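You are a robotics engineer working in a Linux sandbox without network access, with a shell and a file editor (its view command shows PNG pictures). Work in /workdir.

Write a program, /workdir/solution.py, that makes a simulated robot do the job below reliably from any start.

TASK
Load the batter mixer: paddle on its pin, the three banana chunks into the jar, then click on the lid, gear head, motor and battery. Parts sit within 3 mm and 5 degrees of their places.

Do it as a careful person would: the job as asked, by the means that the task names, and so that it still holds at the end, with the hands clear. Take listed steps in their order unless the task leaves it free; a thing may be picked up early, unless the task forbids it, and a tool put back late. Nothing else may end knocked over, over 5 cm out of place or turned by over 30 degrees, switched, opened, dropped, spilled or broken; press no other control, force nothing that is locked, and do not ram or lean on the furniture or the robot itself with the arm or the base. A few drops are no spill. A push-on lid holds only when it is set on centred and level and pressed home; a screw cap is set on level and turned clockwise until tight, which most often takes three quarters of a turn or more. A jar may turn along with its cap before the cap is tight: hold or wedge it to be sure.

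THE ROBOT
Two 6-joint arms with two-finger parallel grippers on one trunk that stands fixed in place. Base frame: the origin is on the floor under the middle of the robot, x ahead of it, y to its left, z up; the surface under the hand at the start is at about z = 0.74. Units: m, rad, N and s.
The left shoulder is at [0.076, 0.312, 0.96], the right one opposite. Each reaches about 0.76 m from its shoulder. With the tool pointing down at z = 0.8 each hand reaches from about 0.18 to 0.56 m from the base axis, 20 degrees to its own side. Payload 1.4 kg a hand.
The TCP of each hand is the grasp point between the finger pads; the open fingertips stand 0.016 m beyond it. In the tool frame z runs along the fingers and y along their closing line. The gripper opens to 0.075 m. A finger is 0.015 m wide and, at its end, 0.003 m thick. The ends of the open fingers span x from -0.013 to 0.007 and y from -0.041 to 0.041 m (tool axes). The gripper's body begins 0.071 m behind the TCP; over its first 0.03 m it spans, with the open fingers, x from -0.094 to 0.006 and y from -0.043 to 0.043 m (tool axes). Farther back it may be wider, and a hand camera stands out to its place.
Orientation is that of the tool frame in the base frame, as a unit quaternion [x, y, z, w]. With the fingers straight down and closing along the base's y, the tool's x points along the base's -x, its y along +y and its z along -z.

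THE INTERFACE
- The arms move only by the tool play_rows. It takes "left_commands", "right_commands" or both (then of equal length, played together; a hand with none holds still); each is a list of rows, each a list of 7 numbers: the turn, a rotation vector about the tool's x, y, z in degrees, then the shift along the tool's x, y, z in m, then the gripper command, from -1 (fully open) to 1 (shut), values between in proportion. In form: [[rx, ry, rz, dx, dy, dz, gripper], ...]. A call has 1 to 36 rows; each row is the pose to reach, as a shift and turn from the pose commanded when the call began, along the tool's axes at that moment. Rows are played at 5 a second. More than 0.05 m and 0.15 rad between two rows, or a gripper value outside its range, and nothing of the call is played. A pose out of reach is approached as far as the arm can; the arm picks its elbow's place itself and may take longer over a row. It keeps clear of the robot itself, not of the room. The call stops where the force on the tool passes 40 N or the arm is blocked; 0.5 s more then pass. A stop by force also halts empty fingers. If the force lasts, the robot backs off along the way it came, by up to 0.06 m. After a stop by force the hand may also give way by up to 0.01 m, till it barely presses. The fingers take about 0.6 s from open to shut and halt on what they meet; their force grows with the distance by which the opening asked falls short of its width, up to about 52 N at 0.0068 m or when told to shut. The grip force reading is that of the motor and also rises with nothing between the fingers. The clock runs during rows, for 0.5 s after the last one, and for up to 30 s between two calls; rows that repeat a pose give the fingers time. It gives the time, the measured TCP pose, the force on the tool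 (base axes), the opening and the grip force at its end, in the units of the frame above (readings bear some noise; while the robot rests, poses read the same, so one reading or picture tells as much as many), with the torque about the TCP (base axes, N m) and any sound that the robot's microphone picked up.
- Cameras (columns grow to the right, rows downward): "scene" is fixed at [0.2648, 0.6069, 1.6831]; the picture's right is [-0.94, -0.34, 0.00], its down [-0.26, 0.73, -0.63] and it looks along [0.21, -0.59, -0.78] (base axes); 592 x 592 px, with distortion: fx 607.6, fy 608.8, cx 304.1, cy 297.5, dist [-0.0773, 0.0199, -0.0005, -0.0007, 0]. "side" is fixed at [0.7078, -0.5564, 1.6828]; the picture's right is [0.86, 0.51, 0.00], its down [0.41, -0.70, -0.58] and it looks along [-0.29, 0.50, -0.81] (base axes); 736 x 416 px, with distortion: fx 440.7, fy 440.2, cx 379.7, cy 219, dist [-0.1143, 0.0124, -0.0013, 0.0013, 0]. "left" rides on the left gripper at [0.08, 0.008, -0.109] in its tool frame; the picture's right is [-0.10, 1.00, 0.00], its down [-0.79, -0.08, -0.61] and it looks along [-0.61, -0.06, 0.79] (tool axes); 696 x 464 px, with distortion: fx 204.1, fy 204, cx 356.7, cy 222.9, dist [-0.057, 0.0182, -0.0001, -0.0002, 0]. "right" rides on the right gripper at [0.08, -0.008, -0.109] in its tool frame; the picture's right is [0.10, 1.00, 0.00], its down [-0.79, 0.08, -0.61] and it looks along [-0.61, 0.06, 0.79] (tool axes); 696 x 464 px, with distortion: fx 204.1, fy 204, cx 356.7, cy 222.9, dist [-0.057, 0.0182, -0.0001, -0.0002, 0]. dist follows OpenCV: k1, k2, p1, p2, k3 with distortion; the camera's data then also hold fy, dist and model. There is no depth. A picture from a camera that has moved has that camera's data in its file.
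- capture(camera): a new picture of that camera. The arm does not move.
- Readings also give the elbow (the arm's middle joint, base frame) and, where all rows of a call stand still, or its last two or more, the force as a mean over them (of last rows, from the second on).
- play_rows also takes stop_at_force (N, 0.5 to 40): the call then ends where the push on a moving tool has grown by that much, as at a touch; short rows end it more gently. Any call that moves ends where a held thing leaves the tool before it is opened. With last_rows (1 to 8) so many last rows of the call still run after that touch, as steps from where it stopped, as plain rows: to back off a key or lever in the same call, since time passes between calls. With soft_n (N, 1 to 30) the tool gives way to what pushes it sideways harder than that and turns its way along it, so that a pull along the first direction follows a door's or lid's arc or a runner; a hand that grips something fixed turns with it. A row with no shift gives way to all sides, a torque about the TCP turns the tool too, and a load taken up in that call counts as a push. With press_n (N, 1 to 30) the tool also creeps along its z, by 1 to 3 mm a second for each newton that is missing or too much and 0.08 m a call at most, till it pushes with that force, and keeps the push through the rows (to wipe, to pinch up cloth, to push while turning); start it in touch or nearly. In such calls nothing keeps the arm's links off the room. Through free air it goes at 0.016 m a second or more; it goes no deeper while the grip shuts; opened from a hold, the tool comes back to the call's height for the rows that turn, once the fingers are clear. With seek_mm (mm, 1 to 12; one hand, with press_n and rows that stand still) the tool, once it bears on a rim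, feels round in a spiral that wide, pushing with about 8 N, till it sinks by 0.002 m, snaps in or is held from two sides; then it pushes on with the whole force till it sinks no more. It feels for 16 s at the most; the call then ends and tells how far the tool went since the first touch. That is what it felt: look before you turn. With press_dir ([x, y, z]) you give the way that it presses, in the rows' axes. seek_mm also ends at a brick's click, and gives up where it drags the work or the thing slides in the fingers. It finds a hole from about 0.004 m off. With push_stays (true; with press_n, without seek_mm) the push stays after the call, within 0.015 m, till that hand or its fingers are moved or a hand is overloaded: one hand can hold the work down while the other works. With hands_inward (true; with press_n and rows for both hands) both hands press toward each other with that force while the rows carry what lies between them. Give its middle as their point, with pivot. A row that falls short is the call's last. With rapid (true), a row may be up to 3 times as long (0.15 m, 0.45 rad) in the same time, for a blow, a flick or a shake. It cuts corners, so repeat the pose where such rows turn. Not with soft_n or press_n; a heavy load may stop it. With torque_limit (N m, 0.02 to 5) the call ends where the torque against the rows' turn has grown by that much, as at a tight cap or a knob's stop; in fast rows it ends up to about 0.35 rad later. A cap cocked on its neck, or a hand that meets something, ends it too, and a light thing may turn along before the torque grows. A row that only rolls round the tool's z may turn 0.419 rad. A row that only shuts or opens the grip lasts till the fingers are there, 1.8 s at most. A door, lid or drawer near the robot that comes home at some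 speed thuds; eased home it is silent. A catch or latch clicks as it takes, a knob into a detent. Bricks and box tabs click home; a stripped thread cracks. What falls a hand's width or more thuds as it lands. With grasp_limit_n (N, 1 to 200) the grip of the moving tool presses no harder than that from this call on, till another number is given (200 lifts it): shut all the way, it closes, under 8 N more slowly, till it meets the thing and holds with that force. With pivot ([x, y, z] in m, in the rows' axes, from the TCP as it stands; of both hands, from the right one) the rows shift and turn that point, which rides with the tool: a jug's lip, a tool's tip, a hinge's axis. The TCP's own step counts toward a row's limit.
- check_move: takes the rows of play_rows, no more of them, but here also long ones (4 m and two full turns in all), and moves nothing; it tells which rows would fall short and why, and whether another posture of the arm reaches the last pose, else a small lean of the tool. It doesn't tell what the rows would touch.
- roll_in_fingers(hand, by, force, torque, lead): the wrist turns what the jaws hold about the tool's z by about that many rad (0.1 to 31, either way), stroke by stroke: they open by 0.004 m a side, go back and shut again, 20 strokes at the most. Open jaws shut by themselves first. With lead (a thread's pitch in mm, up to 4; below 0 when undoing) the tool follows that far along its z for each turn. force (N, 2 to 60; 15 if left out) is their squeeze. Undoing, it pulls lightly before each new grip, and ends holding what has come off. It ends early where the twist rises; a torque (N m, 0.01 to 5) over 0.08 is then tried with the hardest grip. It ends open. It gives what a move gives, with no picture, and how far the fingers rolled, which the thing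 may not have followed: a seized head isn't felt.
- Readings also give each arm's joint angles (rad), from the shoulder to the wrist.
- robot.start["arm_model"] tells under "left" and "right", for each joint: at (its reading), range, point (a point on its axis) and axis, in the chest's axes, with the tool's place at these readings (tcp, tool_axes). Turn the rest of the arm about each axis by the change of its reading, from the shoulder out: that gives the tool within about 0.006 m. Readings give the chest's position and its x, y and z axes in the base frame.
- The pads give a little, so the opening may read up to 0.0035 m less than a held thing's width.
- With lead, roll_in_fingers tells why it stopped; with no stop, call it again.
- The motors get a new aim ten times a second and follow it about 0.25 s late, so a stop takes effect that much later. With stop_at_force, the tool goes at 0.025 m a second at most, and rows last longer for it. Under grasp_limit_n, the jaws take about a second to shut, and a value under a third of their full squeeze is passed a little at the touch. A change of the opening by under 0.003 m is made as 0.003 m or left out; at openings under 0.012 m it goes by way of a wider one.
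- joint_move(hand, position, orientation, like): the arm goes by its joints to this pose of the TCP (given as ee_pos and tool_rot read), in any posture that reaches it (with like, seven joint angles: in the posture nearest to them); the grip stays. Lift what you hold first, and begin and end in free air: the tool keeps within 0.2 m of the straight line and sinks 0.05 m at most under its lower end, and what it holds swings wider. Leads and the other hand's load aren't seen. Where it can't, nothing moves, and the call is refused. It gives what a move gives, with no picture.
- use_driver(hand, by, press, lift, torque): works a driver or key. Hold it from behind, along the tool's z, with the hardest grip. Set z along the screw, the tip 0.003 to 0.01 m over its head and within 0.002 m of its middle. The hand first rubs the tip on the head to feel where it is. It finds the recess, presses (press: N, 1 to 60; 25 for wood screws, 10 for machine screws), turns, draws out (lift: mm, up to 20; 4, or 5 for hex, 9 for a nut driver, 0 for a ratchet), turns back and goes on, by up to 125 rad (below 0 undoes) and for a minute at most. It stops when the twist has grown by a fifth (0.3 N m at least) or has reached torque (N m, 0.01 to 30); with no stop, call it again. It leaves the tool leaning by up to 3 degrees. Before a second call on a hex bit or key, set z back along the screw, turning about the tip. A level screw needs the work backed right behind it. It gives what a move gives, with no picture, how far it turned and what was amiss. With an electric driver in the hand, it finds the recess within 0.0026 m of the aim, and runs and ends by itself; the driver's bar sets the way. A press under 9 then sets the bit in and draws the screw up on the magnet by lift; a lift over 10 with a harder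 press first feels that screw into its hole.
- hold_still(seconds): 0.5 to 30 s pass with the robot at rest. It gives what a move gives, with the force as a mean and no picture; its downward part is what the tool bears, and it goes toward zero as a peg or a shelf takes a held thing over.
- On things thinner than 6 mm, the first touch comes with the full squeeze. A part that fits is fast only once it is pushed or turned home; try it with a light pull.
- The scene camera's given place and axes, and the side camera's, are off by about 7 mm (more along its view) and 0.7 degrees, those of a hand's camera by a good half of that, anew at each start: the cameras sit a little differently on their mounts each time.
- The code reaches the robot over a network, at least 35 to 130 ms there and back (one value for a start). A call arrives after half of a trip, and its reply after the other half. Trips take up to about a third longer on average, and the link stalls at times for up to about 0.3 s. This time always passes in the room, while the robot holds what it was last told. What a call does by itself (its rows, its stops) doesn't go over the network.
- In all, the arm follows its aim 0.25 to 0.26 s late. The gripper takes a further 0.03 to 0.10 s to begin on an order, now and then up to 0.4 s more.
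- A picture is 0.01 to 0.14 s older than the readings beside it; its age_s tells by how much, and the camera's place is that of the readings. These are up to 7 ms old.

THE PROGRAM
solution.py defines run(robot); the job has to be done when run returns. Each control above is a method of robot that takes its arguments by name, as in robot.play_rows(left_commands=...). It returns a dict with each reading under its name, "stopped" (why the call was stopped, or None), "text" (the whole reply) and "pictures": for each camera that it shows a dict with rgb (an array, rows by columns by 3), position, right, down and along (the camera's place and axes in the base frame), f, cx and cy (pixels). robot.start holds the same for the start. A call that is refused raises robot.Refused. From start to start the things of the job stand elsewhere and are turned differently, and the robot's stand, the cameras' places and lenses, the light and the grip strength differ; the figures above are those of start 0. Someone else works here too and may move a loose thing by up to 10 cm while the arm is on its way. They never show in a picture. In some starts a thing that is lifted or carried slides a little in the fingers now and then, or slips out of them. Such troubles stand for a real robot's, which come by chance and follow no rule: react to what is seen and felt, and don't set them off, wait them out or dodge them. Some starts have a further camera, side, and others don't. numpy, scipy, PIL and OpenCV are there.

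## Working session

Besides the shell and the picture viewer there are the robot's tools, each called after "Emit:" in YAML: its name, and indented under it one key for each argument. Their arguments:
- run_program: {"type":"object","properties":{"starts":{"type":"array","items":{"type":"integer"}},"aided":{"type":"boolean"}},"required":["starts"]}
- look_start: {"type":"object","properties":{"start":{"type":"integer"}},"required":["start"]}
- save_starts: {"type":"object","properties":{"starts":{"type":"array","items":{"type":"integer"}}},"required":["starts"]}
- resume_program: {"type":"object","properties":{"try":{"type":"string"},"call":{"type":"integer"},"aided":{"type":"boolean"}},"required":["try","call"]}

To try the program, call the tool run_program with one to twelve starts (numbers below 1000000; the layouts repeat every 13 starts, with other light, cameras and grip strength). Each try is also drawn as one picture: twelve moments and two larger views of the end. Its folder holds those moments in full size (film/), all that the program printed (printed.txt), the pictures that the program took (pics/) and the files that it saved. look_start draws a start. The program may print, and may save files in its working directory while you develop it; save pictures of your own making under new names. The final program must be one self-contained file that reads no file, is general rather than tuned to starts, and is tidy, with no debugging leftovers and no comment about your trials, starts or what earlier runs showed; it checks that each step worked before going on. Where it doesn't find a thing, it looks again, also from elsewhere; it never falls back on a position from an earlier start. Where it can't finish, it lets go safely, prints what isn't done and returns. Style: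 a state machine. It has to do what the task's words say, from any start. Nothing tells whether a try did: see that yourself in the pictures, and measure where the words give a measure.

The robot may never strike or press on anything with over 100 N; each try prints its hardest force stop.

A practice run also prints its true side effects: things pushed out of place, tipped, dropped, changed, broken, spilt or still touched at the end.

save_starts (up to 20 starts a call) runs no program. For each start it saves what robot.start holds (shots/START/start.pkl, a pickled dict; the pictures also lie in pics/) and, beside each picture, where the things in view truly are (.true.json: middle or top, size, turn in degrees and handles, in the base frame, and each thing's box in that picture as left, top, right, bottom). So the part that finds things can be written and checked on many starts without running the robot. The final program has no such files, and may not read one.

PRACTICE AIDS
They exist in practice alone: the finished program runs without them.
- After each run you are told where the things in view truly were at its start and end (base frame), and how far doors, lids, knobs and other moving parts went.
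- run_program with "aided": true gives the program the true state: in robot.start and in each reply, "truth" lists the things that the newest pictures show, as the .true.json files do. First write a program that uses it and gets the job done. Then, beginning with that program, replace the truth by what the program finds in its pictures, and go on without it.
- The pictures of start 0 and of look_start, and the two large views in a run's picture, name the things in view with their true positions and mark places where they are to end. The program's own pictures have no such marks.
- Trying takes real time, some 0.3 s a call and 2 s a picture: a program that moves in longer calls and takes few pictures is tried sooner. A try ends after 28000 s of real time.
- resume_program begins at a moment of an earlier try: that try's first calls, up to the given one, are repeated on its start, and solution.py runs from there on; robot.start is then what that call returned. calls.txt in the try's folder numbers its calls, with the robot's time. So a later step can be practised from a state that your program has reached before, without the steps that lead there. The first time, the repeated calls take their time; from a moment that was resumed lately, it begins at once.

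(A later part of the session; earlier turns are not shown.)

```bash
cd /workdir; cat src/p1_math.py src/p4_motion.py
```

```text
import itertools
import re
from collections import namedtuple

import cv2
import numpy as np
from scipy.spatial import ConvexHull
from scipy.spatial.transform import Rotation

MM = 0.001
DEG = np.pi / 180
UP = np.array([0.0, 0.0, 1.0])


# ---------------------------------------------------------------- geometry

def unit(v):
    v = np.asarray(v, float)
    return v / np.maximum(np.linalg.norm(v, axis=-1, keepdims=True), 1e-12)


def turn(vector):
    return cv2.Rodrigues(np.asarray(vector, float))[0]


def turn_vector(R):
    return Rotation.from_matrix(R).as_rotvec()


def turn_between(a, b):
    normal = np.cross(a, b)
    return turn(unit(normal) * np.arctan2(np.linalg.norm(normal), a @ b))


def angle_between(a, b):
    return np.arctan2(np.linalg.norm(np.cross(a, b)), a @ b)


def rx(a):
    c, s = np.cos(a), np.sin(a)
    return np.array([[1, 0, 0], [0, c, -s], [0, s, c]])


def ry(a):
    c, s = np.cos(a), np.sin(a)
    return np.array([[c, 0, s], [0, 1, 0], [-s, 0, c]])


def rz(a):
    c, s = np.cos(a), np.sin(a)
    return np.array([[c, -s, 0], [s, c, 0], [0, 0, 1]])


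def pose(R=None, p=(0, 0, 0)):
    T = np.eye(4)
    T[:3, 3] = p
    if R is not None:
        T[:3, :3] = R
    return T


def inverse(T):
    return pose(T[:3, :3].T, -T[:3, :3].T @ T[:3, 3])


def apply(T, points):
    return np.asarray(points) @ T[:3, :3].T + T[:3, 3]


def shifted(T, by):
    moved = np.array(T)
    moved[..., :3, 3] += by
    return moved


def lifted(T, height):
    return shifted(T, UP * height)


def leaning(heading, tilt):
    """Tool axes with the fingers down, then pitched forward along the heading."""
    return rz(heading) @ ry(np.pi - tilt)


# ---------------------------------------------------------------- kinematics

SIDES = {"left": -1.0, "right": 1.0}
JOINT_LOW = np.array([-2.583, -1.536, 0.24, -1.536, 0.035, -2.059])
JOINT_HIGH = np.array([3.019, 2.059, 3.054, 1.536, 3.107, 2.059])
UPPER_ARM, FOREARM, WRIST = 0.264, np.array([0.245, 0.0, 0.06]), 0.074
TCP_FROM_WRIST = np.array([0.044, 0.0, 0.1663])
TOOL_AXES = ry(np.pi / 2)


def shoulder(side):
    return np.array([0.06, -0.3 * SIDES[side], 0.96])


def bearing(side, point):
    offset = point - shoulder(side)
    return np.arctan2(offset[1], offset[0])


def chain(side, q):
    """The tool's pose, a point on each joint's axis, and those axes."""
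    s = SIDES[side]
    base = rz(s * q[0])
    points = [shoulder(side), shoulder(side) + base[:, 0] * 0.02]
    points.append(points[-1] + base @ ry(q[1])[:, 2] * UPPER_ARM)
    points.append(points[-1] + base @ ry(q[1] + q[2] - np.pi / 2) @ FOREARM)
    pitched = base @ ry(q[1] + q[2] + q[3] - np.pi / 2)
    points += [points[-1] + pitched[:, 0] * WRIST] * 2
    R = pitched @ rz(-s * (q[4] - np.pi / 2)) @ rx(s * q[5]) @ TOOL_AXES
    axes = [s * UP, base[:, 1], base[:, 1], base[:, 1], -s * pitched[:, 2], s * R[:, 2]]
    return pose(R, points[-1] + R @ TCP_FROM_WRIST), np.array(points), np.array(axes)


def forward(side, q):
    return chain(side, q)[0]


def jacobian(side, q, point):
    """Speed of a point that rides with the tool, and the tool's spin, for each joint."""
    _, points, axes = chain(side, q)
    return np.vstack([np.cross(axes, point - points).T, axes.T])


def solve_joints(side, T):
    """The joint angles for one or many tool poses; NaN where the arm is too short."""
    s, R = SIDES[side], T[..., :3, :3]
    x, y, z = np.moveaxis(T[..., :3, 3] - R @ TCP_FROM_WRIST - shoulder(side), -1, 0)
    swing = np.arctan2(y, x)
    ahead = np.cos(swing)[..., None] * R[..., 0, :] + np.sin(swing)[..., None] * R[..., 1, :]
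    aside = np.cos(swing)[..., None] * R[..., 1, :] - np.sin(swing)[..., None] * R[..., 0, :]
    yaw, pitch = np.arcsin(np.clip(aside[..., 2], -1, 1)), np.arctan2(-R[..., 2, 2], ahead[..., 2])
    out, up = np.hypot(x, y) - 0.02 - WRIST * np.cos(pitch), z + WRIST * np.sin(pitch)
    forearm = np.linalg.norm(FOREARM)
    cosine = (out ** 2 + up ** 2 - UPPER_ARM ** 2 - forearm ** 2) / (2 * UPPER_ARM * forearm)
    bend = np.arccos(np.where(abs(cosine) <= 1, cosine, np.nan))
    lift = np.arctan2(out, up) - np.arctan2(forearm * np.sin(bend), UPPER_ARM + forearm * cosine)
    elbow = bend + np.arctan2(FOREARM[2], FOREARM[0])
    nod = (pitch - lift - elbow + 1.5 * np.pi) % (2 * np.pi) - np.pi
    level = ahead[..., 1] * np.cos(pitch) - R[..., 2, 1] * np.sin(pitch)
    roll = np.arctan2(ahead[..., 1] * np.sin(pitch) + R[..., 2, 1] * np.cos(pitch),
                      aside[..., 1] * np.cos(yaw) - level * np.sin(yaw))
    return np.stack([s * swing, lift, elbow, nod, np.pi / 2 - s * yaw, s * roll], axis=-1)


# ---------------------------------------------------------------- moving the soft arms

STIFFNESS = np.array([80, 80, 80, 10, 10, 10.0])
FLEX = 0.0007
LEAST_SQUEEZE, GENTLE_SQUEEZE = 0.35, 1.4
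STEP_SHIFT, STEP_TURN, MOST_ROWS = 0.04, 0.13, 36


class Setback(Exception):
    """A step did not go as it should have."""


def read_joints(reply, side):
    """Joint readings, refined with the more finely given position of the tool."""
    q = np.array(reply[side + "_joint angles"], float)[[0, 1, 3, 4, 5, 6]]
    place = forward(side, q)[:3, 3]
    J = jacobian(side, q, place)[:3]
    return q + J.T @ np.linalg.solve(J @ J.T + 0.04 * np.eye(3), np.array(reply[side + "_ee_pos"]) - place)


def steps_between(side, a, b):
    """How many rows the way from one set of joint angles to another takes."""
    change = inverse(forward(side, a)) @ forward(side, b)
    return max(np.linalg.norm(change[:3, 3]) / STEP_SHIFT, np.linalg.norm(turn_vector(change[:3, :3])) / STEP_TURN,
               abs(b - a).max() / STEP_TURN)


class Body:
    """The robot with its two arms, and the scene that its readings and pictures keep up to date."""

    def __init__(self, robot):
        self.robot = robot
        self.scene = Scene({side: read_joints(robot.start, side) for side in SIDES})
        self.arms = {side: Arm(self, side) for side in SIDES}
        self.clicks = 0

    def call(self, control, **arguments):
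        try:
            reply = getattr(self.robot, control)(**arguments)
        except self.robot.Refused as refusal:
            self.forget_aims()
            raise Setback(f"{control} was refused: {refusal}")
        for side in SIDES:
            self.scene.move(side, read_joints(reply, side), reply[side + "_grip_width"])
            self.arms[side].squeeze = reply[side + "_grip_force"]
        self.clicks += bool(re.search("heard:.*(snap|click)", reply["text"]))
        return reply

    def forget_aims(self):
        """After any stop, both arms are commanded to stay wherever they were then."""
        for arm in self.arms.values():
            arm.aim = None

    def picture(self, side):
        return Picture(self.robot.capture(camera=side)["pictures"][side], self.scene.cameras[side])


class Arm:
    """One arm. Goals are true joint angles; aims lead them by what friction and load take away."""

    def __init__(self, body, side):
        self.body, self.side, self.tool = body, side, body.scene.tools[side]
        self.aim, self.grip, self.weight, self.squeeze = None, -1.0, 0.0, 0.0
        self.friction = np.array([[0.4, 1.05, 0.9, 0.8, 0.5, 0.5], [0.4, 1.45, 1.0, 0.8, 0.5, 0.5]]) * DEG

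    @property
    def joints(self):
        return self.tool.true_joints()

    @property
    def width(self):
        return self.body.scene.widths[self.side]

    def pose(self):
        return self.tool.pose()

    def hold_here(self):
        """Make the commanded pose known by commanding the one that is read."""
        aim = self.tool.joints.copy()
        T = forward(self.side, aim)
        self.body.call("joint_move", hand=self.side, position=T[:3, 3].tolist(),
                       orientation=Rotation.from_matrix(T[:3, :3]).as_quat().tolist())
        self.aim = aim

    def grips(self):
        """Whether the fingers feel something between them; a light grip may need more than one reading."""
        for _ in range(2):
            if self.squeeze <= LEAST_SQUEEZE:
                self.body.call("hold_still", seconds=0.5)
        return self.squeeze > LEAST_SQUEEZE and self.width > 5 * MM

    def play(self, aims):
        if self.aim is None:
            self.hold_here()
        rows = [self.aim]
        for aim in np.clip(aims, JOINT_LOW + 0.01, JOINT_HIGH - 0.01):
            rows += list(np.linspace(rows[-1], aim, int(steps_between(self.side, rows[-1], aim)) + 2)[1:])
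        for first in range(1, len(rows), MOST_ROWS):
            batch, start = rows[first:first + MOST_ROWS], inverse(forward(self.side, self.aim))
            changes = [start @ forward(self.side, aim) for aim in batch]
            commands = [[*(turn_vector(T[:3, :3]) / DEG).tolist(), *T[:3, 3].tolist(), self.grip] for T in changes]
            reply = self.body.call("play_rows", **{self.side + "_commands": commands})
            stopped, self.aim = reply["stopped"] or ("out of reach" in reply["text"] and "fell short"), batch[-1]
            if stopped:
                self.body.forget_aims()
                if "left the tool" not in stopped or (self.weight and not self.grips()):
                    raise Setback(f"the {self.side} arm {stopped}")
                return self.play(rows[first + int(re.search(r"row (\d+)", stopped)[1]):] or rows[-1:])

    def set_opening(self, width):
        if self.aim is None:
            self.hold_here()
        self.grip = float(np.clip(1 - 2 * width / OPENING, -1, 1))
        self.play([self.aim])

    def pinch(self, width):
        """Close on a soft thing, up to a millimetre tighter each time, till the fingers just feel it.

        The jaws go by whole millimetres and add a long step if they end short, so a little less is asked of them.
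        """
        for _ in range(6):
            self.set_opening(width + 4.5 * MM)
            width = self.width - np.floor((self.width - width) / MM) * MM
            self.set_opening(width + 0.35 * MM)
            first = self.squeeze
            self.set_opening(width + 0.35 * MM)
            if (first + self.squeeze) / 2 > GENTLE_SQUEEZE:
                break
            width -= 1.15 * MM

    def bend(self, q, force, point=None):
        """How far the aims have to lead for the tool to exert a force."""
        point = forward(self.side, q)[:3, 3] if point is None else point
        return jacobian(self.side, q, point)[:3].T @ force / STIFFNESS

    def lead(self, direction):
        """How far the aims have to lead for the joints to move one way or the other."""
        return np.where(direction > 0, self.friction[0], self.friction[1]) * direction

    def idle_lead(self):
        """The lead that is farthest from moving the joints either way."""
        return (self.friction[0] - self.friction[1]) / 2

    def follow(self, path, pace=0.8):
        """Go through joint waypoints, easing in and out."""
        path = np.array([self.joints, *path])
        marks = np.cumsum([0] + [steps_between(self.side, a, b) + 1e-6 for a, b in zip(path[:-1], path[1:])])
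        count = int(marks[-1] / pace) + 3
        speed = np.minimum(np.minimum(np.arange(count) + 1, count - np.arange(count)), 3)
        stations = np.cumsum(np.append(0, speed)) / speed.sum() * marks[-1]
        points = np.column_stack([np.interp(stations, marks, column) for column in path.T])
        direction, aims = np.zeros(6), []
        for before, q in zip(points[:-1], points[1:]):
            direction = np.clip(direction + (q - before) / (0.25 * DEG), -1, 1)
            aims.append(q - self.tool.local + 0.9 * self.lead(direction) + self.bend(q, UP * self.weight))
        self.play(aims + aims[-1:])
        self.learn_friction(np.sign(direction) * (abs(path[-1] - path[-2]) > 2 * DEG))

    def settle(self, goal, point, tolerance):
        """Bring a point over its goal with the nimble wrist, moving as few of the sticky big joints as will do."""
        slant = 2 * DEG * tolerance / MM
        allowed = np.array([tolerance, tolerance, 1.2 * MM + tolerance, slant, slant, 4 * DEG])
        J = jacobian(self.side, goal, point) / allowed[:, None]
        stress, effects = np.array([4, 4, 1, 1, 1, 1]), np.linalg.norm(J, axis=0)

        def size(miss):
            return max(np.hypot(*miss[:2]), abs(miss[2]), np.hypot(*miss[3:5]), abs(miss[5]))

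        if self.aim is None:
            self.hold_here()
        for _ in range(12):
            miss = J @ (goal - self.joints)
            if size(miss) < 1 or abs(self.lag()).max() > 3.2 * DEG:
                return
            for big in ([], [0], [2], [1], [0, 2], [0, 1], [0, 1, 2]):
                step, moving = np.zeros(6), big + [3, 4, 5]
                A = J[:, moving] * stress[:, None]
                step[moving] = np.linalg.solve(A.T @ A + np.diag(0.05 * effects[moving]) ** 2, A.T @ (miss * stress))
                if size(miss - J @ step) < 0.8:
                    break
            step *= effects * abs(step) > 0.4
            if not step.any():
                return
            self.nudge(step)

    def nudge(self, step):
        """Move some joints a little while friction holds the others."""
        before, sign, size = self.tool.joints, np.sign(step), 0.7 * abs(step)
        rest = before + self.bend(self.joints, UP * self.weight)
        push = np.maximum((self.aim - rest) * sign + np.maximum(size, 0.12 * DEG), 0.85 * abs(self.lead(sign)) + size)
        aim = rest + np.where(sign != 0, sign * push, self.idle_lead())
        self.play([aim, aim])
        self.learn_friction(sign * ((self.tool.joints - before) * sign > 0.2 * DEG))

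    def glide(self, goal, rows):
        """Move the joints that differ from a goal evenly to it, the wrist yielding; friction holds the others."""
        sign = np.sign(goal - self.joints) * (abs(goal - self.joints) > 0.1 * DEG)
        lead = np.where(sign != 0, self.lead(sign) * [1, 1, 1, 0.7, 0.7, 0.7], self.idle_lead())
        self.play([q - self.tool.local + lead + self.bend(q, UP * self.weight)
                   for q in np.linspace(self.joints, goal, rows)])

    def lag(self):
        """How far the joints trail their aims, beyond what the load explains."""
        return self.aim - self.tool.joints - self.bend(self.joints, UP * self.weight)

    def learn_friction(self, direction):
        """Take up the lag of the joints that have just moved."""
        lag = self.lag() * direction
        for joint in np.flatnonzero(direction):
            row = int(direction[joint] < 0)
            self.friction[row, joint] += 0.35 * (np.clip(lag[joint], 0.1 * DEG, 2.6 * DEG) - self.friction[row, joint])

    def line(self, T):
        """Joint waypoints along the straight way to a tool pose."""
        path = straight(self.side, self.pose(), T)
        if path is None:
            raise Setback(f"the {self.side} arm cannot reach along its way")
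        return path

    def go(self, T, point=None, tolerance=None, pace=0.3):
        """Take the tool straight to a pose, and settle there if a tolerance is given."""
        path = self.line(T)
        if tolerance is None or abs(path[-1] - self.joints).max() > 0.8 * DEG:
            self.follow(path, pace)
        if tolerance is not None:
            self.settle(path[-1], T[:3, 3] if point is None else point, tolerance)

    def push(self, q, point, forces):
        """Bear down on what stops the tool at some joint angles with one force after another, by leading the aims."""
        self.play([q - self.tool.local + self.bend(q, UP * (self.weight - force), point) * (1 + FLEX * STIFFNESS)
                   + np.eye(6)[1] * self.friction[0, 1] * min(1, force / 2) for force in forces])


def sunk(side, q, point, shift):
    """Joint angles that raise or lower a point on the tool with the shoulder and the wrist's pitch alone."""
    q, goal, place = q.copy(), point + shift, apply(inverse(forward(side, q)), point)
    for _ in range(3):
        point = apply(forward(side, q), place)
        q[[1, 3]] += np.linalg.lstsq(jacobian(side, q, point)[:3, [1, 3]], goal - point, rcond=None)[0]
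    return q


def straight(side, start, end):
    """Joint waypoints between two tool poses, or None if one is out of reach."""
    shift, swing = end[:3, 3] - start[:3, 3], turn_vector(end[:3, :3] @ start[:3, :3].T)
    shares = np.linspace(0, 1, int(np.linalg.norm(shift) / 0.012) + 2)[1:]
    tools = [pose(turn(swing * share) @ start[:3, :3], start[:3, 3] + shift * share) for share in shares]
    path = solve_joints(side, np.array(tools))
    return path if ((path > JOINT_LOW) & (path < JOINT_HIGH)).all() else None
```

```bash
cd /workdir; sed -n 1,300p src/p3_vision.py
```

```text
# ---------------------------------------------------------------- pictures

WOOD_HUE = np.array([0.15, 0.3])
BOARD_MIDDLE = np.mgrid[0.43:0.62:0.01, -0.35:0.35:0.01, BOARD_TOP:1].reshape(3, -1).T


def square(span, stride):
    """Offsets on a square grid."""
    count = int(span / stride)
    return np.mgrid[-count:count + 1, -count:count + 1].reshape(2, -1).T * stride


class Picture:
    """One camera picture, prepared for finding edges and paints in it."""

    def __init__(self, data, frame):
        self.frame = frame
        self.focal = np.array([data["f"], data.get("fy", data["f"])])
        self.centre = np.array([data["cx"], data["cy"]])
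        self.lens = np.array(data.get("dist", np.zeros(5)), float)
        rgb = np.asarray(data["rgb"], np.float32)[..., :3]
        self.size = np.array(rgb.shape[1::-1])
        self.light = cv2.GaussianBlur((rgb / 255) ** 2.2, (0, 0), 0.5)
        self.smooth = cv2.GaussianBlur(rgb, (0, 0), 0.7)
        frame.cast = frame.cast or self.colour_cast()
        self.paints = self.find_paints()
        gx, gy = [cv2.Sobel(self.smooth, -1, *axes) / 8 for axes in ((1, 0), (0, 1))]
        xx, xy, yy = [cv2.GaussianBlur((a * b).sum(axis=2), (0, 0), 1.0) for a, b in ((gx, gx), (gx, gy), (gy, gy))]
        self.grain = np.dstack([xx - yy, 2 * xy]) / (xx + yy + 25)[..., None]

    def colour_cast(self):
        """How far red is off against green, and green against blue, judged by the wood of the board."""
        pixels = self.project(apply(inverse(self.frame.pose()), BOARD_MIDDLE))
        hues = -np.diff(np.log(self.sample(self.smooth, pixels[None, self.contains(pixels)])[0] + 6))
        return tuple((np.median(hues, axis=0) - WOOD_HUE) * [1, 0.5])

    def find_paints(self):
        """For each paint a measure that is about 0 on the wood in view and 1 or more on that paint."""
        red, green, blue = np.log(cv2.GaussianBlur(self.smooth, (0, 0), 0.6) + 6).transpose(2, 0, 1)
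        a, b = red - green - self.frame.cast[0], green - blue - self.frame.cast[1]
        wood = (a > 0.06) & (a < 0.34) & (b > 0.16) & (green > 4.1)
        if wood.sum() < 2000:
            wood = green > 0
        bright = green - np.percentile(green[wood], 70)
        ruddy, tint = a - 0.3 * np.clip(b, 0, 1), a + b + 0.45 * bright
        ruddy, tint = ruddy - np.median(ruddy[wood]), tint - np.median(tint[wood])
        maps = np.ones(a.shape + (7,), np.float32)
        maps[..., TEAL] = np.minimum((0.08 - a) / 0.22, (b + 0.1) / 0.08)
        maps[..., ORANGE] = np.minimum(ruddy / 0.09, (bright + 1.6) / 0.4)
        maps[..., DARK] = (-0.3 - bright) / 0.55
        maps[..., WHITE] = np.min([-tint / 0.18, (a + 0.22) / 0.12, (bright + 1.1) / 0.4], axis=0)
        maps[..., BANANA] = np.min([-ruddy / 0.05, (a + 0.14) / 0.1, (b - 0.04) / 0.1, (bright + 1.2) / 0.4], axis=0)
        maps[..., BLUE] = np.minimum((0.16 - b) / 0.16, (bright + 1.3) / 0.4)
        return np.clip(maps, -0.5, 1.8)

    def project(self, points):
        """Pixels of points given in the camera's frame; what lies behind or far aside goes off the picture."""
        depth = np.maximum(points[..., 2], 0.01)
        x, y = np.clip(points[..., 0] / depth, -3, 3), np.clip(points[..., 1] / depth, -3, 3)
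        k1, k2, p1, p2, k3 = self.lens
        r2 = x * x + y * y
        bent = np.minimum(r2, 1.6 * np.sum((self.size / 2 / self.focal) ** 2))
        gain = 1 + bent * (k1 + bent * (k2 + bent * k3))
        pixels = np.stack([x * gain + 2 * p1 * x * y + p2 * (r2 + 2 * x * x),
                           y * gain + p1 * (r2 + 2 * y * y) + 2 * p2 * x * y], axis=-1) * self.focal + self.centre
        return np.where(points[..., 2:] > 0.02, pixels, -1000.0)

    def contains(self, pixels, margin=3):
        return ((pixels > margin) & (pixels < self.size - 1 - margin)).all(axis=-1)

    @staticmethod
    def sample(image, pixels, way=cv2.INTER_LINEAR):
        return cv2.remap(image, pixels.astype(np.float32), None, way, borderMode=cv2.BORDER_REPLICATE)

    def paint_at(self, pixels, paints):
        index = np.clip(np.round(pixels).astype(int), 0, self.size - 1)
        return self.paints[index[..., 1], index[..., 0], paints]

    def paint_fit(self, pixels, normals, paints):
        """Near 1 where the right paint lies just inside an edge and ends there."""
        inside, outside = self.paint_at(pixels - 2 * normals, paints), self.paint_at(pixels + 2 * normals, paints)
        fit = np.clip(0.5 + 1.5 * (inside - outside), 0, 1) * np.clip(0.45 + inside, 0.1, 1)
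        return np.where(paints == ANY, 0.8, fit)

    def match(self, places, normals, paints):
        """For each row of places that an outline's points may have, how well the picture agrees."""
        facing = np.column_stack([normals[:, 0] ** 2 - normals[:, 1] ** 2, 2 * normals[:, 0] * normals[:, 1]])
        edge = np.maximum((self.sample(self.grain, places) * facing).sum(axis=2), -0.2)
        return (edge * (0.1 + self.paint_fit(places, normals, paints)) * self.contains(places)).mean(axis=1)

    def best_shift(self, trace, reach, passed_over):
        """The shift in pixels that best lays a traced outline on the picture, once some better ones are passed over."""
        pick = trace.few(120)

        def best_of(shifts):
            scores = self.match(trace.pixels[pick] + shifts[:, None], trace.normals[pick], trace.paints[pick])
            return shifts[np.argmax(scores * (1 - 0.15 * ((shifts / max(reach, 4)) ** 2).sum(axis=1)))]

        shifts = square(reach + 2 * passed_over, max(1.5, reach / 20))
        for _ in range(passed_over):
            shifts = shifts[np.linalg.norm(shifts - best_of(shifts), axis=1) > 3.5]
        return best_of(best_of(shifts) + square(2 - passed_over, 1))

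    def find_edges(self, trace, reach):
        """For each traced point, how far out along its normal the edge lies, and how sure that is."""
        offsets = np.arange(-np.ceil(reach) - 2, np.ceil(reach) + 2.1, 0.5)
        normals = trace.normals[:, None]
        places = trace.pixels[:, None] + offsets[:, None] * normals
        along = normals[..., ::-1] * [1, -1]
        light = sum(self.sample(self.light, places + k * along, cv2.INTER_CUBIC) for k in (-1, 0, 1))
        smooth = sum(self.sample(self.smooth, places + k * along) for k in (-1, 1)) / 2
        slope = np.linalg.norm(light[:, 4:-2] - light[:, 2:-4], axis=2)
        before, peak, after = slope[:, :-2], slope[:, 1:-1], slope[:, 2:]
        contrast = np.linalg.norm(smooth[:, 6:-2] - smooth[:, 2:-6], axis=2)
        offsets, places = offsets[4:-4], places[:, 4:-4]
        paint = 0.1 + self.paint_fit(places, normals, trace.paints[:, None])
        merit = ((peak >= before) & (peak > after)) * np.sqrt(np.clip(contrast - 4, 0, 60)) * paint
        chosen = np.arange(len(merit)), np.argmax(merit * np.exp(-0.5 * (offsets / reach / 0.8) ** 2), axis=1)
        refined = 0.25 * (before - after)[chosen] / np.minimum((before - 2 * peak + after)[chosen], -1e-9)
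        sure = (merit[chosen] > 0) * np.clip((contrast[chosen] - 5) / 12, 0, 1) * np.minimum(1.25 * paint[chosen], 1)
        return offsets[chosen[1]] + np.clip(refined, -0.25, 0.25), sure


class Trace:
    """Where a shape's edges should show in a picture, and how a shift or turn of the shape moves them."""

    def __init__(self, picture, shape, T, screens=(), spacing=2.5):
        camera = picture.frame.pose()
        eye, to_camera = camera[:3, 3], inverse(camera)
        self.scale = picture.focal[0] / max(np.linalg.norm(T[:3, 3] - eye), 0.1)
        own_eye = apply(inverse(T), eye)
        outline = shape.outline(own_eye, spacing / self.scale)
        keep = np.flatnonzero(~shape.hides(outline.points, own_eye))
        whole = max(len(keep), 1)
        points = apply(T, outline.points)
        keep = keep[picture.contains(picture.project(apply(to_camera, points[keep])), 5)]
        for screen, place in screens:
            keep = keep[~screen.hides(apply(place, points[keep]), apply(place, eye))]
        points = self.points = points[keep]
        self.share, self.paints = len(keep) / whole, outline.paints[keep]
        self.pixels = picture.project(apply(to_camera, points))
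        nudged = [picture.project(apply(to_camera, points + 1e-5 * axis)) for axis in np.eye(3)]
        motion = np.stack(nudged - self.pixels, axis=2) / 1e-5
        tangents = np.einsum("nij,nj->ni", motion, outline.tangents[keep] @ T[:3, :3].T)
        inwards = np.einsum("nij,nj->ni", motion, outline.inwards[keep] @ T[:3, :3].T)
        normals = unit(tangents)[:, ::-1] * [1, -1]
        self.normals = np.where(((normals * inwards).sum(axis=1) > 0)[:, None], -normals, normals)
        pull = np.einsum("ni,nij->nj", self.normals, motion)
        self.rows = np.hstack([pull, np.cross(points - T[:3, 3], pull)])

    def few(self, count):
        return np.linspace(0, len(self.pixels) - 1, min(len(self.pixels), count)).astype(int)

    def usable(self):
        return len(self.pixels) >= (16 if self.share > 0.25 else 70)


# ---------------------------------------------------------------- what is where

SIGHT = 0.52
TRACKED, GLIMPSED, PLAIN_SIGHT = 0.3, 0.35, 0.68


class Frame:
    """A pose relative to a parent frame; its six errors are a block of the world's state."""

    def __init__(self, parent, local):
        self.parent, self.local = parent, local

    def pose(self):
        return self.local if self.parent is None else self.parent.pose() @ self.local

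    def lineage(self):
        return [self] + (self.parent.lineage() if self.parent else [])

    def effect(self, point):
        """Shift of a point and turn, in base axes, for each of the six errors."""
        T = self.pose()
        effect = np.kron(np.eye(2), T[:3, :3])
        effect[:3, 3:] = np.cross(T[:3, :3].T, point - T[:3, 3]).T
        return effect

    def correct(self, start, errors):
        self.local = start @ pose(turn(errors[3:]), errors[:3])


class ToolFrame(Frame):
    """The true pose of a tool: the joints as read, plus an unknown offset on each."""

    def __init__(self, side, joints):
        super().__init__(None, np.zeros(6))
        self.side, self.joints = side, joints

    def true_joints(self):
        return self.joints + self.local

    def pose(self):
        return forward(self.side, self.true_joints())

    def effect(self, point):
        return jacobian(self.side, self.true_joints(), point)

    def correct(self, start, errors):
        self.local = start + errors


class Camera(Frame):
    """A hand's camera, with the colour cast that its first picture shows."""

    cast = None


class Thing(Frame):
    def __init__(self, kind, local, shape=None):
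        super().__init__(None, local)
        self.kind, self.shape, self.best_fit = kind, shape or kind.shape, 0

    def middle(self):
        return apply(self.pose(), UP * self.shape.height / 2)


class Estimate:
    """A Kalman filter over the poses of the tools, cameras and things, fed with edges."""

    def __init__(self):
        self.frames, self.covariance = [], np.zeros((0, 0))

    def block(self, frame):
        first = 6 * self.frames.index(frame)
        return slice(first, first + 6)

    def add(self, frame):
        self.frames.append(frame)
        self.covariance = np.pad(self.covariance, (0, 6))
        return frame

    def remove(self, frame):
        for axis in (0, 1):
            self.covariance = np.delete(self.covariance, self.block(frame), axis)
        self.frames.remove(frame)

    def save(self):
        return list(self.frames), [frame.local for frame in self.frames], self.covariance.copy()

    def restore(self, saved):
        self.frames, self.covariance = list(saved[0]), saved[2].copy()
        for frame, local in zip(self.frames, saved[1]):
            frame.local = local

    def widen(self, frame, spread):
        self.covariance[self.block(frame), self.block(frame)] += np.diag(np.square(spread))

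    def loosen(self, frame, shift, tilt, about=None, axes=np.eye(3)):
        """Add doubt about a frame: shifts along and turns round the given axes, about a point."""
        about = frame.pose()[:3, 3] if about is None else about
        spread = np.concatenate([np.broadcast_to(shift, 3), np.broadcast_to(tilt, 3)])
        root = np.linalg.solve(frame.effect(about), np.kron(np.eye(2), axes) * spread)
        self.covariance[self.block(frame), self.block(frame)] += root @ root.T

    def sensitivity(self, frame, other, point):
        """How the state's errors move a frame relative to another (None: the base)."""
        matrix = np.zeros((6, len(self.covariance)))
        for sign, end in ((1, frame), (-1, other)):
            for link in end.lineage() if end else []:
                matrix[:, self.block(link)] += sign * link.effect(point)
        return matrix

    def attach(self, frame, parent):
        """Let a frame ride on another parent from now on."""
        T = frame.pose()
        change = np.eye(len(self.covariance))
        change[self.block(frame)] = np.linalg.solve(frame.effect(T[:3, 3]), self.sensitivity(frame, parent, T[:3, 3]))
        self.covariance = change @ self.covariance @ change.T
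        frame.parent, frame.local = parent, T if parent is None else inverse(parent.pose()) @ T

    def fit(self, picture, frame, shape, screens=(), enough=0.5, passed_over=0):
        """Fit a shape to a picture. Returns the share of its edges found, or None if it is not in view.

        The state takes the fit up only if that share is enough. Where a thing is only being followed,
        its white faces may show against white.
        """
        saved, errors = self.save(), np.zeros(len(self.covariance))
        floor = np.diag(np.square([0.08 * MM] * 3 + [0.2 * DEG] * 3))
        quality = 0
        for reach in (None, 6, 4, 3, 2, 1.5, 1.5):
            T = frame.pose()
            trace = Trace(picture, shape, T, screens)
            if not trace.usable():
                self.restore(saved)
                return None if reach is None else 0
            if enough <= TRACKED:
                trace.paints[trace.paints == WHITE] = ANY
            link = self.sensitivity(frame, picture.frame, T[:3, 3])
            prior, done = link @ self.covariance @ link.T, link @ errors
            doubt = np.sqrt(np.einsum("ni,ij,nj->n", trace.rows, prior, trace.rows).max())
            if reach is None:
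                offsets = trace.normals @ picture.best_shift(trace, np.clip(3 * doubt, 3, 60), passed_over)
                sure, tolerance = np.full(len(offsets), min(1, 5 / len(offsets))), 1000
```

```bash
cd /workdir; sed -n 300,545p src/p3_vision.py
```

```text
                sure, tolerance = np.full(len(offsets), min(1, 5 / len(offsets))), 1000
            else:
                reach = min(reach, 1.5 + 3 * doubt)
                offsets, sure = picture.find_edges(trace, reach)
                tolerance = 0.45 * reach
            rows = np.column_stack([trace.rows, trace.paints != ANY])
            misfit = offsets
            for _ in range(4):
                weights = sure / (1 + (misfit / tolerance) ** 2) ** 2 / (0.25 * max(reach or 4, 2)) ** 2
                normal, drive = rows.T @ (rows * weights[:, None]), rows.T @ (weights * offsets)
                bias = normal[6, :6] / (normal[6, 6] + 0.2 ** -2)
                damping = np.linalg.inv(np.eye(6) + (normal[:6, :6] - np.outer(bias, normal[6, :6])) @ floor)
                weight = damping @ (normal[:6, :6] - np.outer(bias, normal[6, :6]))
                gain = np.linalg.inv(np.eye(6) + weight @ prior)
                pull = gain @ (damping @ (drive[:6] - bias * drive[6]) + weight @ done)
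                misfit = offsets - trace.rows @ (prior @ pull - done)
            spread = self.covariance @ link.T
            errors = spread @ pull
            for each, start in zip(self.frames, saved[1]):
                each.correct(start, errors[self.block(each)])
            quality = np.mean(sure * np.exp(-0.5 * (misfit / 0.7) ** 2))
        surprise = pull @ prior @ pull
        quality /= max(1, (surprise / 25) ** 0.25)
        if quality < enough:
            self.restore(saved)
        else:
            self.covariance = self.covariance - spread @ gain @ weight @ spread.T
            self.covariance = (self.covariance + self.covariance.T) / 2
        return quality


def within(point, radius):
    return lambda grid: np.linalg.norm(grid - point[:2], axis=-1) < radius


def resting_turns(kind, fallen):
    """Ways in which a thing may lie, as (turn, height of its patch over the surface)."""
    height, radius = kind.patch[0], kind.shape.radius
    ways = [(rz(a), height) for a in np.arange(8 if kind is PADDLE else 1) * 22.5 * DEG]
    if kind in (JAR, SAUCER):
        return ways
    if kind in (GEAR, BATTERY) or fallen:
        ways += [(rz(a) @ ry(25 * DEG), height) for a in np.arange(6) * 60 * DEG]
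    if kind in (MOTOR, BATTERY) or (fallen and kind is not LID):
        ways += [(rz(a) @ ry(90 * DEG) @ rz(90 * DEG), kind.grip_radius) for a in np.arange(20) * 18 * DEG]
    if fallen and kind is not CHUNK and radius > kind.shape.height / 2:
        ways += [(rx(np.pi), kind.shape.height - height)]
    return ways


def much_alike(T, other):
    difference = abs(T - other)
    return difference[:3, :3].max() < 0.15 and difference[:3, 3].max() < 3 * MM


def propose(picture, kind, shape, screens, allowed, fallen):
    """Poses at which a kind of thing may be in a picture, the likeliest first."""
    cell = 4 * MM
    grid = np.mgrid[0.15:0.8:cell, -0.75:0.75:cell].transpose(1, 2, 0)
    level, (_, inner, outer) = BOARD_TOP - 3 * MM, kind.patch
    radii = np.hypot(*np.mgrid[-24:25, -24:25]) * cell
    patch, round_it = (radii >= inner) & (radii <= outer), (radii > outer + 14 * MM) & (radii < outer + 30 * MM)
    kernel = patch / patch.sum() - round_it / round_it.sum()
    paint = np.clip(picture.paints[..., kind.paint], 0, 1.4)
    to_camera, eye = inverse(picture.frame.pose()), picture.frame.pose()[:3, 3]
    ways, found = resting_turns(kind, fallen), []

    def slide(T):
        score = 0
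        for span, coarse in ((24 * MM + outer / 2, 2.4), (6 * MM, 1.2)):
            trace = Trace(picture, shape, T, screens, spacing=3)
            if len(trace.pixels) < 12:
                return 0, T
            pick = trace.few(70)
            shifts = np.pad(square(span, max(coarse / trace.scale, span / 18)), ((0, 0), (0, 1)))
            places = picture.project(apply(to_camera, trace.points[pick] + shifts[:, None]))
            scores = picture.match(places, trace.normals[pick], trace.paints[pick])
            T, score = shifted(T, shifts[np.argmax(scores)]), scores.max()
            if score < 0.2:
                break
        return (score - 0.2) * np.sqrt(len(trace.pixels)), T

    for height in sorted({height for _, height in ways}):
        places = np.dstack([grid, np.full(grid.shape[:2], level + height)])
        pixels = picture.project(apply(to_camera, places))
        response = cv2.filter2D(picture.sample(paint, pixels), -1, kernel) * (picture.contains(pixels) & allowed(grid))
        peaks = (response >= cv2.dilate(response, np.ones((11, 11)))) & (response > 0.08)
        seeds = places[peaks][np.argsort(-response[peaks])]
        for screen, place in screens:
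            seeds = seeds[~screen.hides(apply(place, seeds + UP * 0.01), apply(place, eye))]
        turns = [R for R, each in ways if each == height]
        for seed in seeds[:4 if kind.paint in (TEAL, ORANGE) else 12]:
            tried = [slide(pose(R, seed - R[:, 2] * kind.patch[0])) for R in turns]
            found += sorted(tried, key=lambda each: -each[0])[:4]
    found.sort(key=lambda each: -each[0])
    poses = [T for score, T in found if score > 0 and allowed(apply(T, UP * kind.patch[0])[:2])]
    return [T for i, T in enumerate(poses) if not any(much_alike(T, other) for other in poses[:i])]


class Scene(Estimate):
    """The two tools with their cameras, the board, and the things found so far."""

    def __init__(self, joints):
        super().__init__()
        self.tools = {side: self.add(ToolFrame(side, joints[side])) for side in SIDES}
        self.cameras = {side: self.add(Camera(self.tools[side], camera_mount(side))) for side in SIDES}
        self.widths = dict.fromkeys(SIDES, OPENING)
        self.board, self.mixer = None, JAR.shape
        for side in SIDES:
            self.widen(self.tools[side], np.array([1, 1.2, 1.2, 1.8, 1.5, 1.8]) * DEG)
            self.loosen(self.cameras[side], 2.5 * MM, 0.45 * DEG)

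    def things(self, kind=None):
        return [frame for frame in self.frames if isinstance(frame, Thing) and kind in (None, frame.kind)]

    def one(self, kind):
        return next(iter(self.things(kind)), None)

    def shape_of(self, kind):
        return self.mixer if kind is JAR else kind.shape

    def join(self, part):
        """Make a fitted part a piece of the jar's shape; of the paddle only the shaft, as it is free to turn."""
        self.remove(part)
        shape = part.shape.first if part.kind is PADDLE else part.shape
        self.mixer = self.one(JAR).shape = Joined(self.mixer, shape, pose(p=UP * part.kind.seat))

    def move(self, side, joints, width):
        """Take up new joint readings; play in the gears and sag make the offsets less certain."""
        tool = self.tools[side]
        travel = abs(joints - tool.joints)
        self.widen(tool, np.minimum(0.5 * travel, 0.15 * DEG) + np.sqrt(travel.max()) * 0.4 * DEG)
        tool.joints, self.widths[side] = joints, width

    def arm_blocks(self, side):
        return arm_blocks(side, self.tools[side].true_joints(), self.widths[side])

    def screens(self, picture, but=None):
        """All that may stand between a camera and a thing."""
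        screens = [(thing.shape, thing.pose()) for thing in self.things()
                   if thing is not but and thing.kind is not SAUCER]
        for side in SIDES:
            screens += self.arm_blocks(side)[:6 if picture.frame is self.cameras[side] else None]
        return [(shape, inverse(T)) for shape, T in screens]

    def align_camera(self, picture, side):
        return self.fit(picture, self.tools[side], finger_edges(self.widths[side]), enough=0.6)

    def refit(self, picture, thing, enough=None):
        """Fit a known thing to a picture. Returns how well it shows: 0 if not well enough, None if out of view."""
        enough, screens, saved = enough or thing.kind.enough, self.screens(picture, thing), self.save()
        quality = self.fit(picture, thing, thing.shape, screens, enough)
        if quality is not None and quality < 0.7:
            first = self.save()
            self.restore(saved)
            second = self.fit(picture, thing, thing.shape, screens, enough, passed_over=1)
            if second > quality + 0.06:
                quality = second
            else:
                self.restore(first)
        thing.best_fit = max(thing.best_fit, quality or 0)
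        return quality and quality * (quality >= enough)

    def over_board(self, point):
        """How far a point lies inside the board's outline; below zero outside."""
        return 1 if self.board is None else (BOARD_SIZE - abs(apply(inverse(self.board), point)[:2])).min()

    def set_down(self, kind, T):
        """Add a thing near a pose, resting on the surface there."""
        thing = self.add(Thing(kind, T, self.shape_of(kind)))
        inside, slope = self.over_board(thing.middle()), angle_between(T[:3, 2], UP)
        leans = 10 * DEG < slope < 70 * DEG
        level = BOARD_TOP if inside > 0 else TABLE_TOP
        level += 5 * MM * (kind is CHUNK and inside > 0)
        doubt = 7 * MM if leans or abs(inside) < 20 * MM else 3 * MM if kind is CHUNK else 0.7 * MM
        thing.local = lifted(T, level - apply(T, kind.shape.skin)[:, 2].min())
        tilt = 12 * DEG if leans else 0.5 * DEG if slope < 10 * DEG and kind is not CHUNK else 1.5 * DEG
        self.loosen(thing, [15 * MM, 15 * MM, doubt], [tilt, tilt, 12 * DEG], thing.middle())
        return thing

    def find(self, pictures, kind, allowed, fallen=False, guesses=()):
        """Search pictures for one more thing of a kind, and add the likeliest."""
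        others = [thing for thing in self.things() if thing.parent is None and thing.kind not in (SAUCER, PEG)]
        saved, fits, shape = self.save(), [], self.shape_of(kind)
        for picture in pictures:
            screens, eye = self.screens(picture), picture.frame.pose()[:2, 3]
            screens += [(JAR_FILLING, inverse(jar.pose())) for jar in self.things(JAR) if kind is CHUNK]

            def vacant(grid):
                free = allowed(grid) & (np.linalg.norm(grid - eye, axis=-1) < SIGHT)
                for other in others:
                    size = min(other.shape.radius, other.kind.patch[2] + 5 * MM)
                    free = free & (np.linalg.norm(grid - other.middle()[:2], axis=-1) > size + 0.5 * kind.patch[2])
                return free

            places = [*guesses, *propose(picture, kind, shape, screens, vacant, fallen)[:8]]
            places += [T @ pose(rx(np.pi), UP * 2 * kind.patch[0]) for T in places[:3] if abs(T[2, 2]) < 0.2]
            for rank, T in enumerate(places):
                thing = self.set_down(kind, T)
                thing.best_fit = self.fit(picture, thing, shape, screens, kind.enough) or 0
                if thing.best_fit >= kind.enough and (rank < len(guesses) or allowed(thing.middle()[:2])):
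                    evidence = (thing.best_fit - 0.3) * len(Trace(picture, shape, thing.pose(), screens).pixels)
                    favour = 1.15 if rank < len(guesses) else 1.05 if T[2, 2] > 0.99 else 1
                    fits.append((evidence * favour, self.save()))
                self.restore(saved)
        if not fits:
            return None
        self.restore(max(fits, key=lambda each: each[0])[1])
        return self.frames[-1]

    def find_again(self, pictures, thing, fallen=False):
        """Look for a thing anew where it was, then round there. What is found takes its place, if anything is."""
        saved, T, middle = self.save(), thing.pose(), thing.middle()
        self.remove(thing)
        found = (self.find(pictures, thing.kind, within(middle, 30 * MM), fallen, [T])
                 or self.find(pictures, thing.kind, within(middle, 130 * MM), fallen))
        if not found:
            self.restore(saved)
        return found

    def find_board(self, pictures):
        """Find the board as the rectangle that is lighter than the table round it."""
        flanks = np.array([(x * BOARD_SIZE[0], y, 0, x, 0, 0) for x in (1, -1) for y in np.linspace(-0.3, 0.3, 40)])
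        ends = np.array([(x, y * BOARD_SIZE[1], 0, 0, y, 0) for y in (1, -1) for x in np.linspace(-0.09, 0.09, 20)])
        views = [(inverse(picture.frame.pose()), picture) for picture in pictures]

        def score(edge, x, y, heading):
            probes = np.array([-6, -14, -24, 6, 14, 24])[:, None, None] * MM
            points, total = apply(pose(rz(heading), (x, y, BOARD_TOP)), edge[:, :3] + probes * edge[:, 3:]), 0
            for to_camera, picture in views:
                pixels = picture.project(apply(to_camera, points))
                light = np.log(picture.sample(picture.smooth, pixels)[..., 1] + 6)
                wood = (picture.paint_at(pixels[:3], WHITE) < 0.6) & picture.contains(pixels).all(axis=0)
                total += (np.tanh((light[:3] - light[3:]) / 0.25) * wood * (light[3:] > light[:3] - 1)).sum()
            return total

        best = np.array([0.53, 0.0, 0.0])
        for edge, spans in ((flanks, (0.12, 0, 0.1)), (ends, (0, 0.22, 0)),
                            (flanks, (0.012, 0, 0.012)), (ends, (0, 0.012, 0))):
            grid = [np.linspace(-span, span, 31 if span > 0.05 else 9) if span else [0] for span in spans]
            best = max((best + each for each in itertools.product(*grid)), key=lambda each: score(edge, *each))
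        self.board = pose(rz(best[2]), (*best[:2], BOARD_TOP))
```

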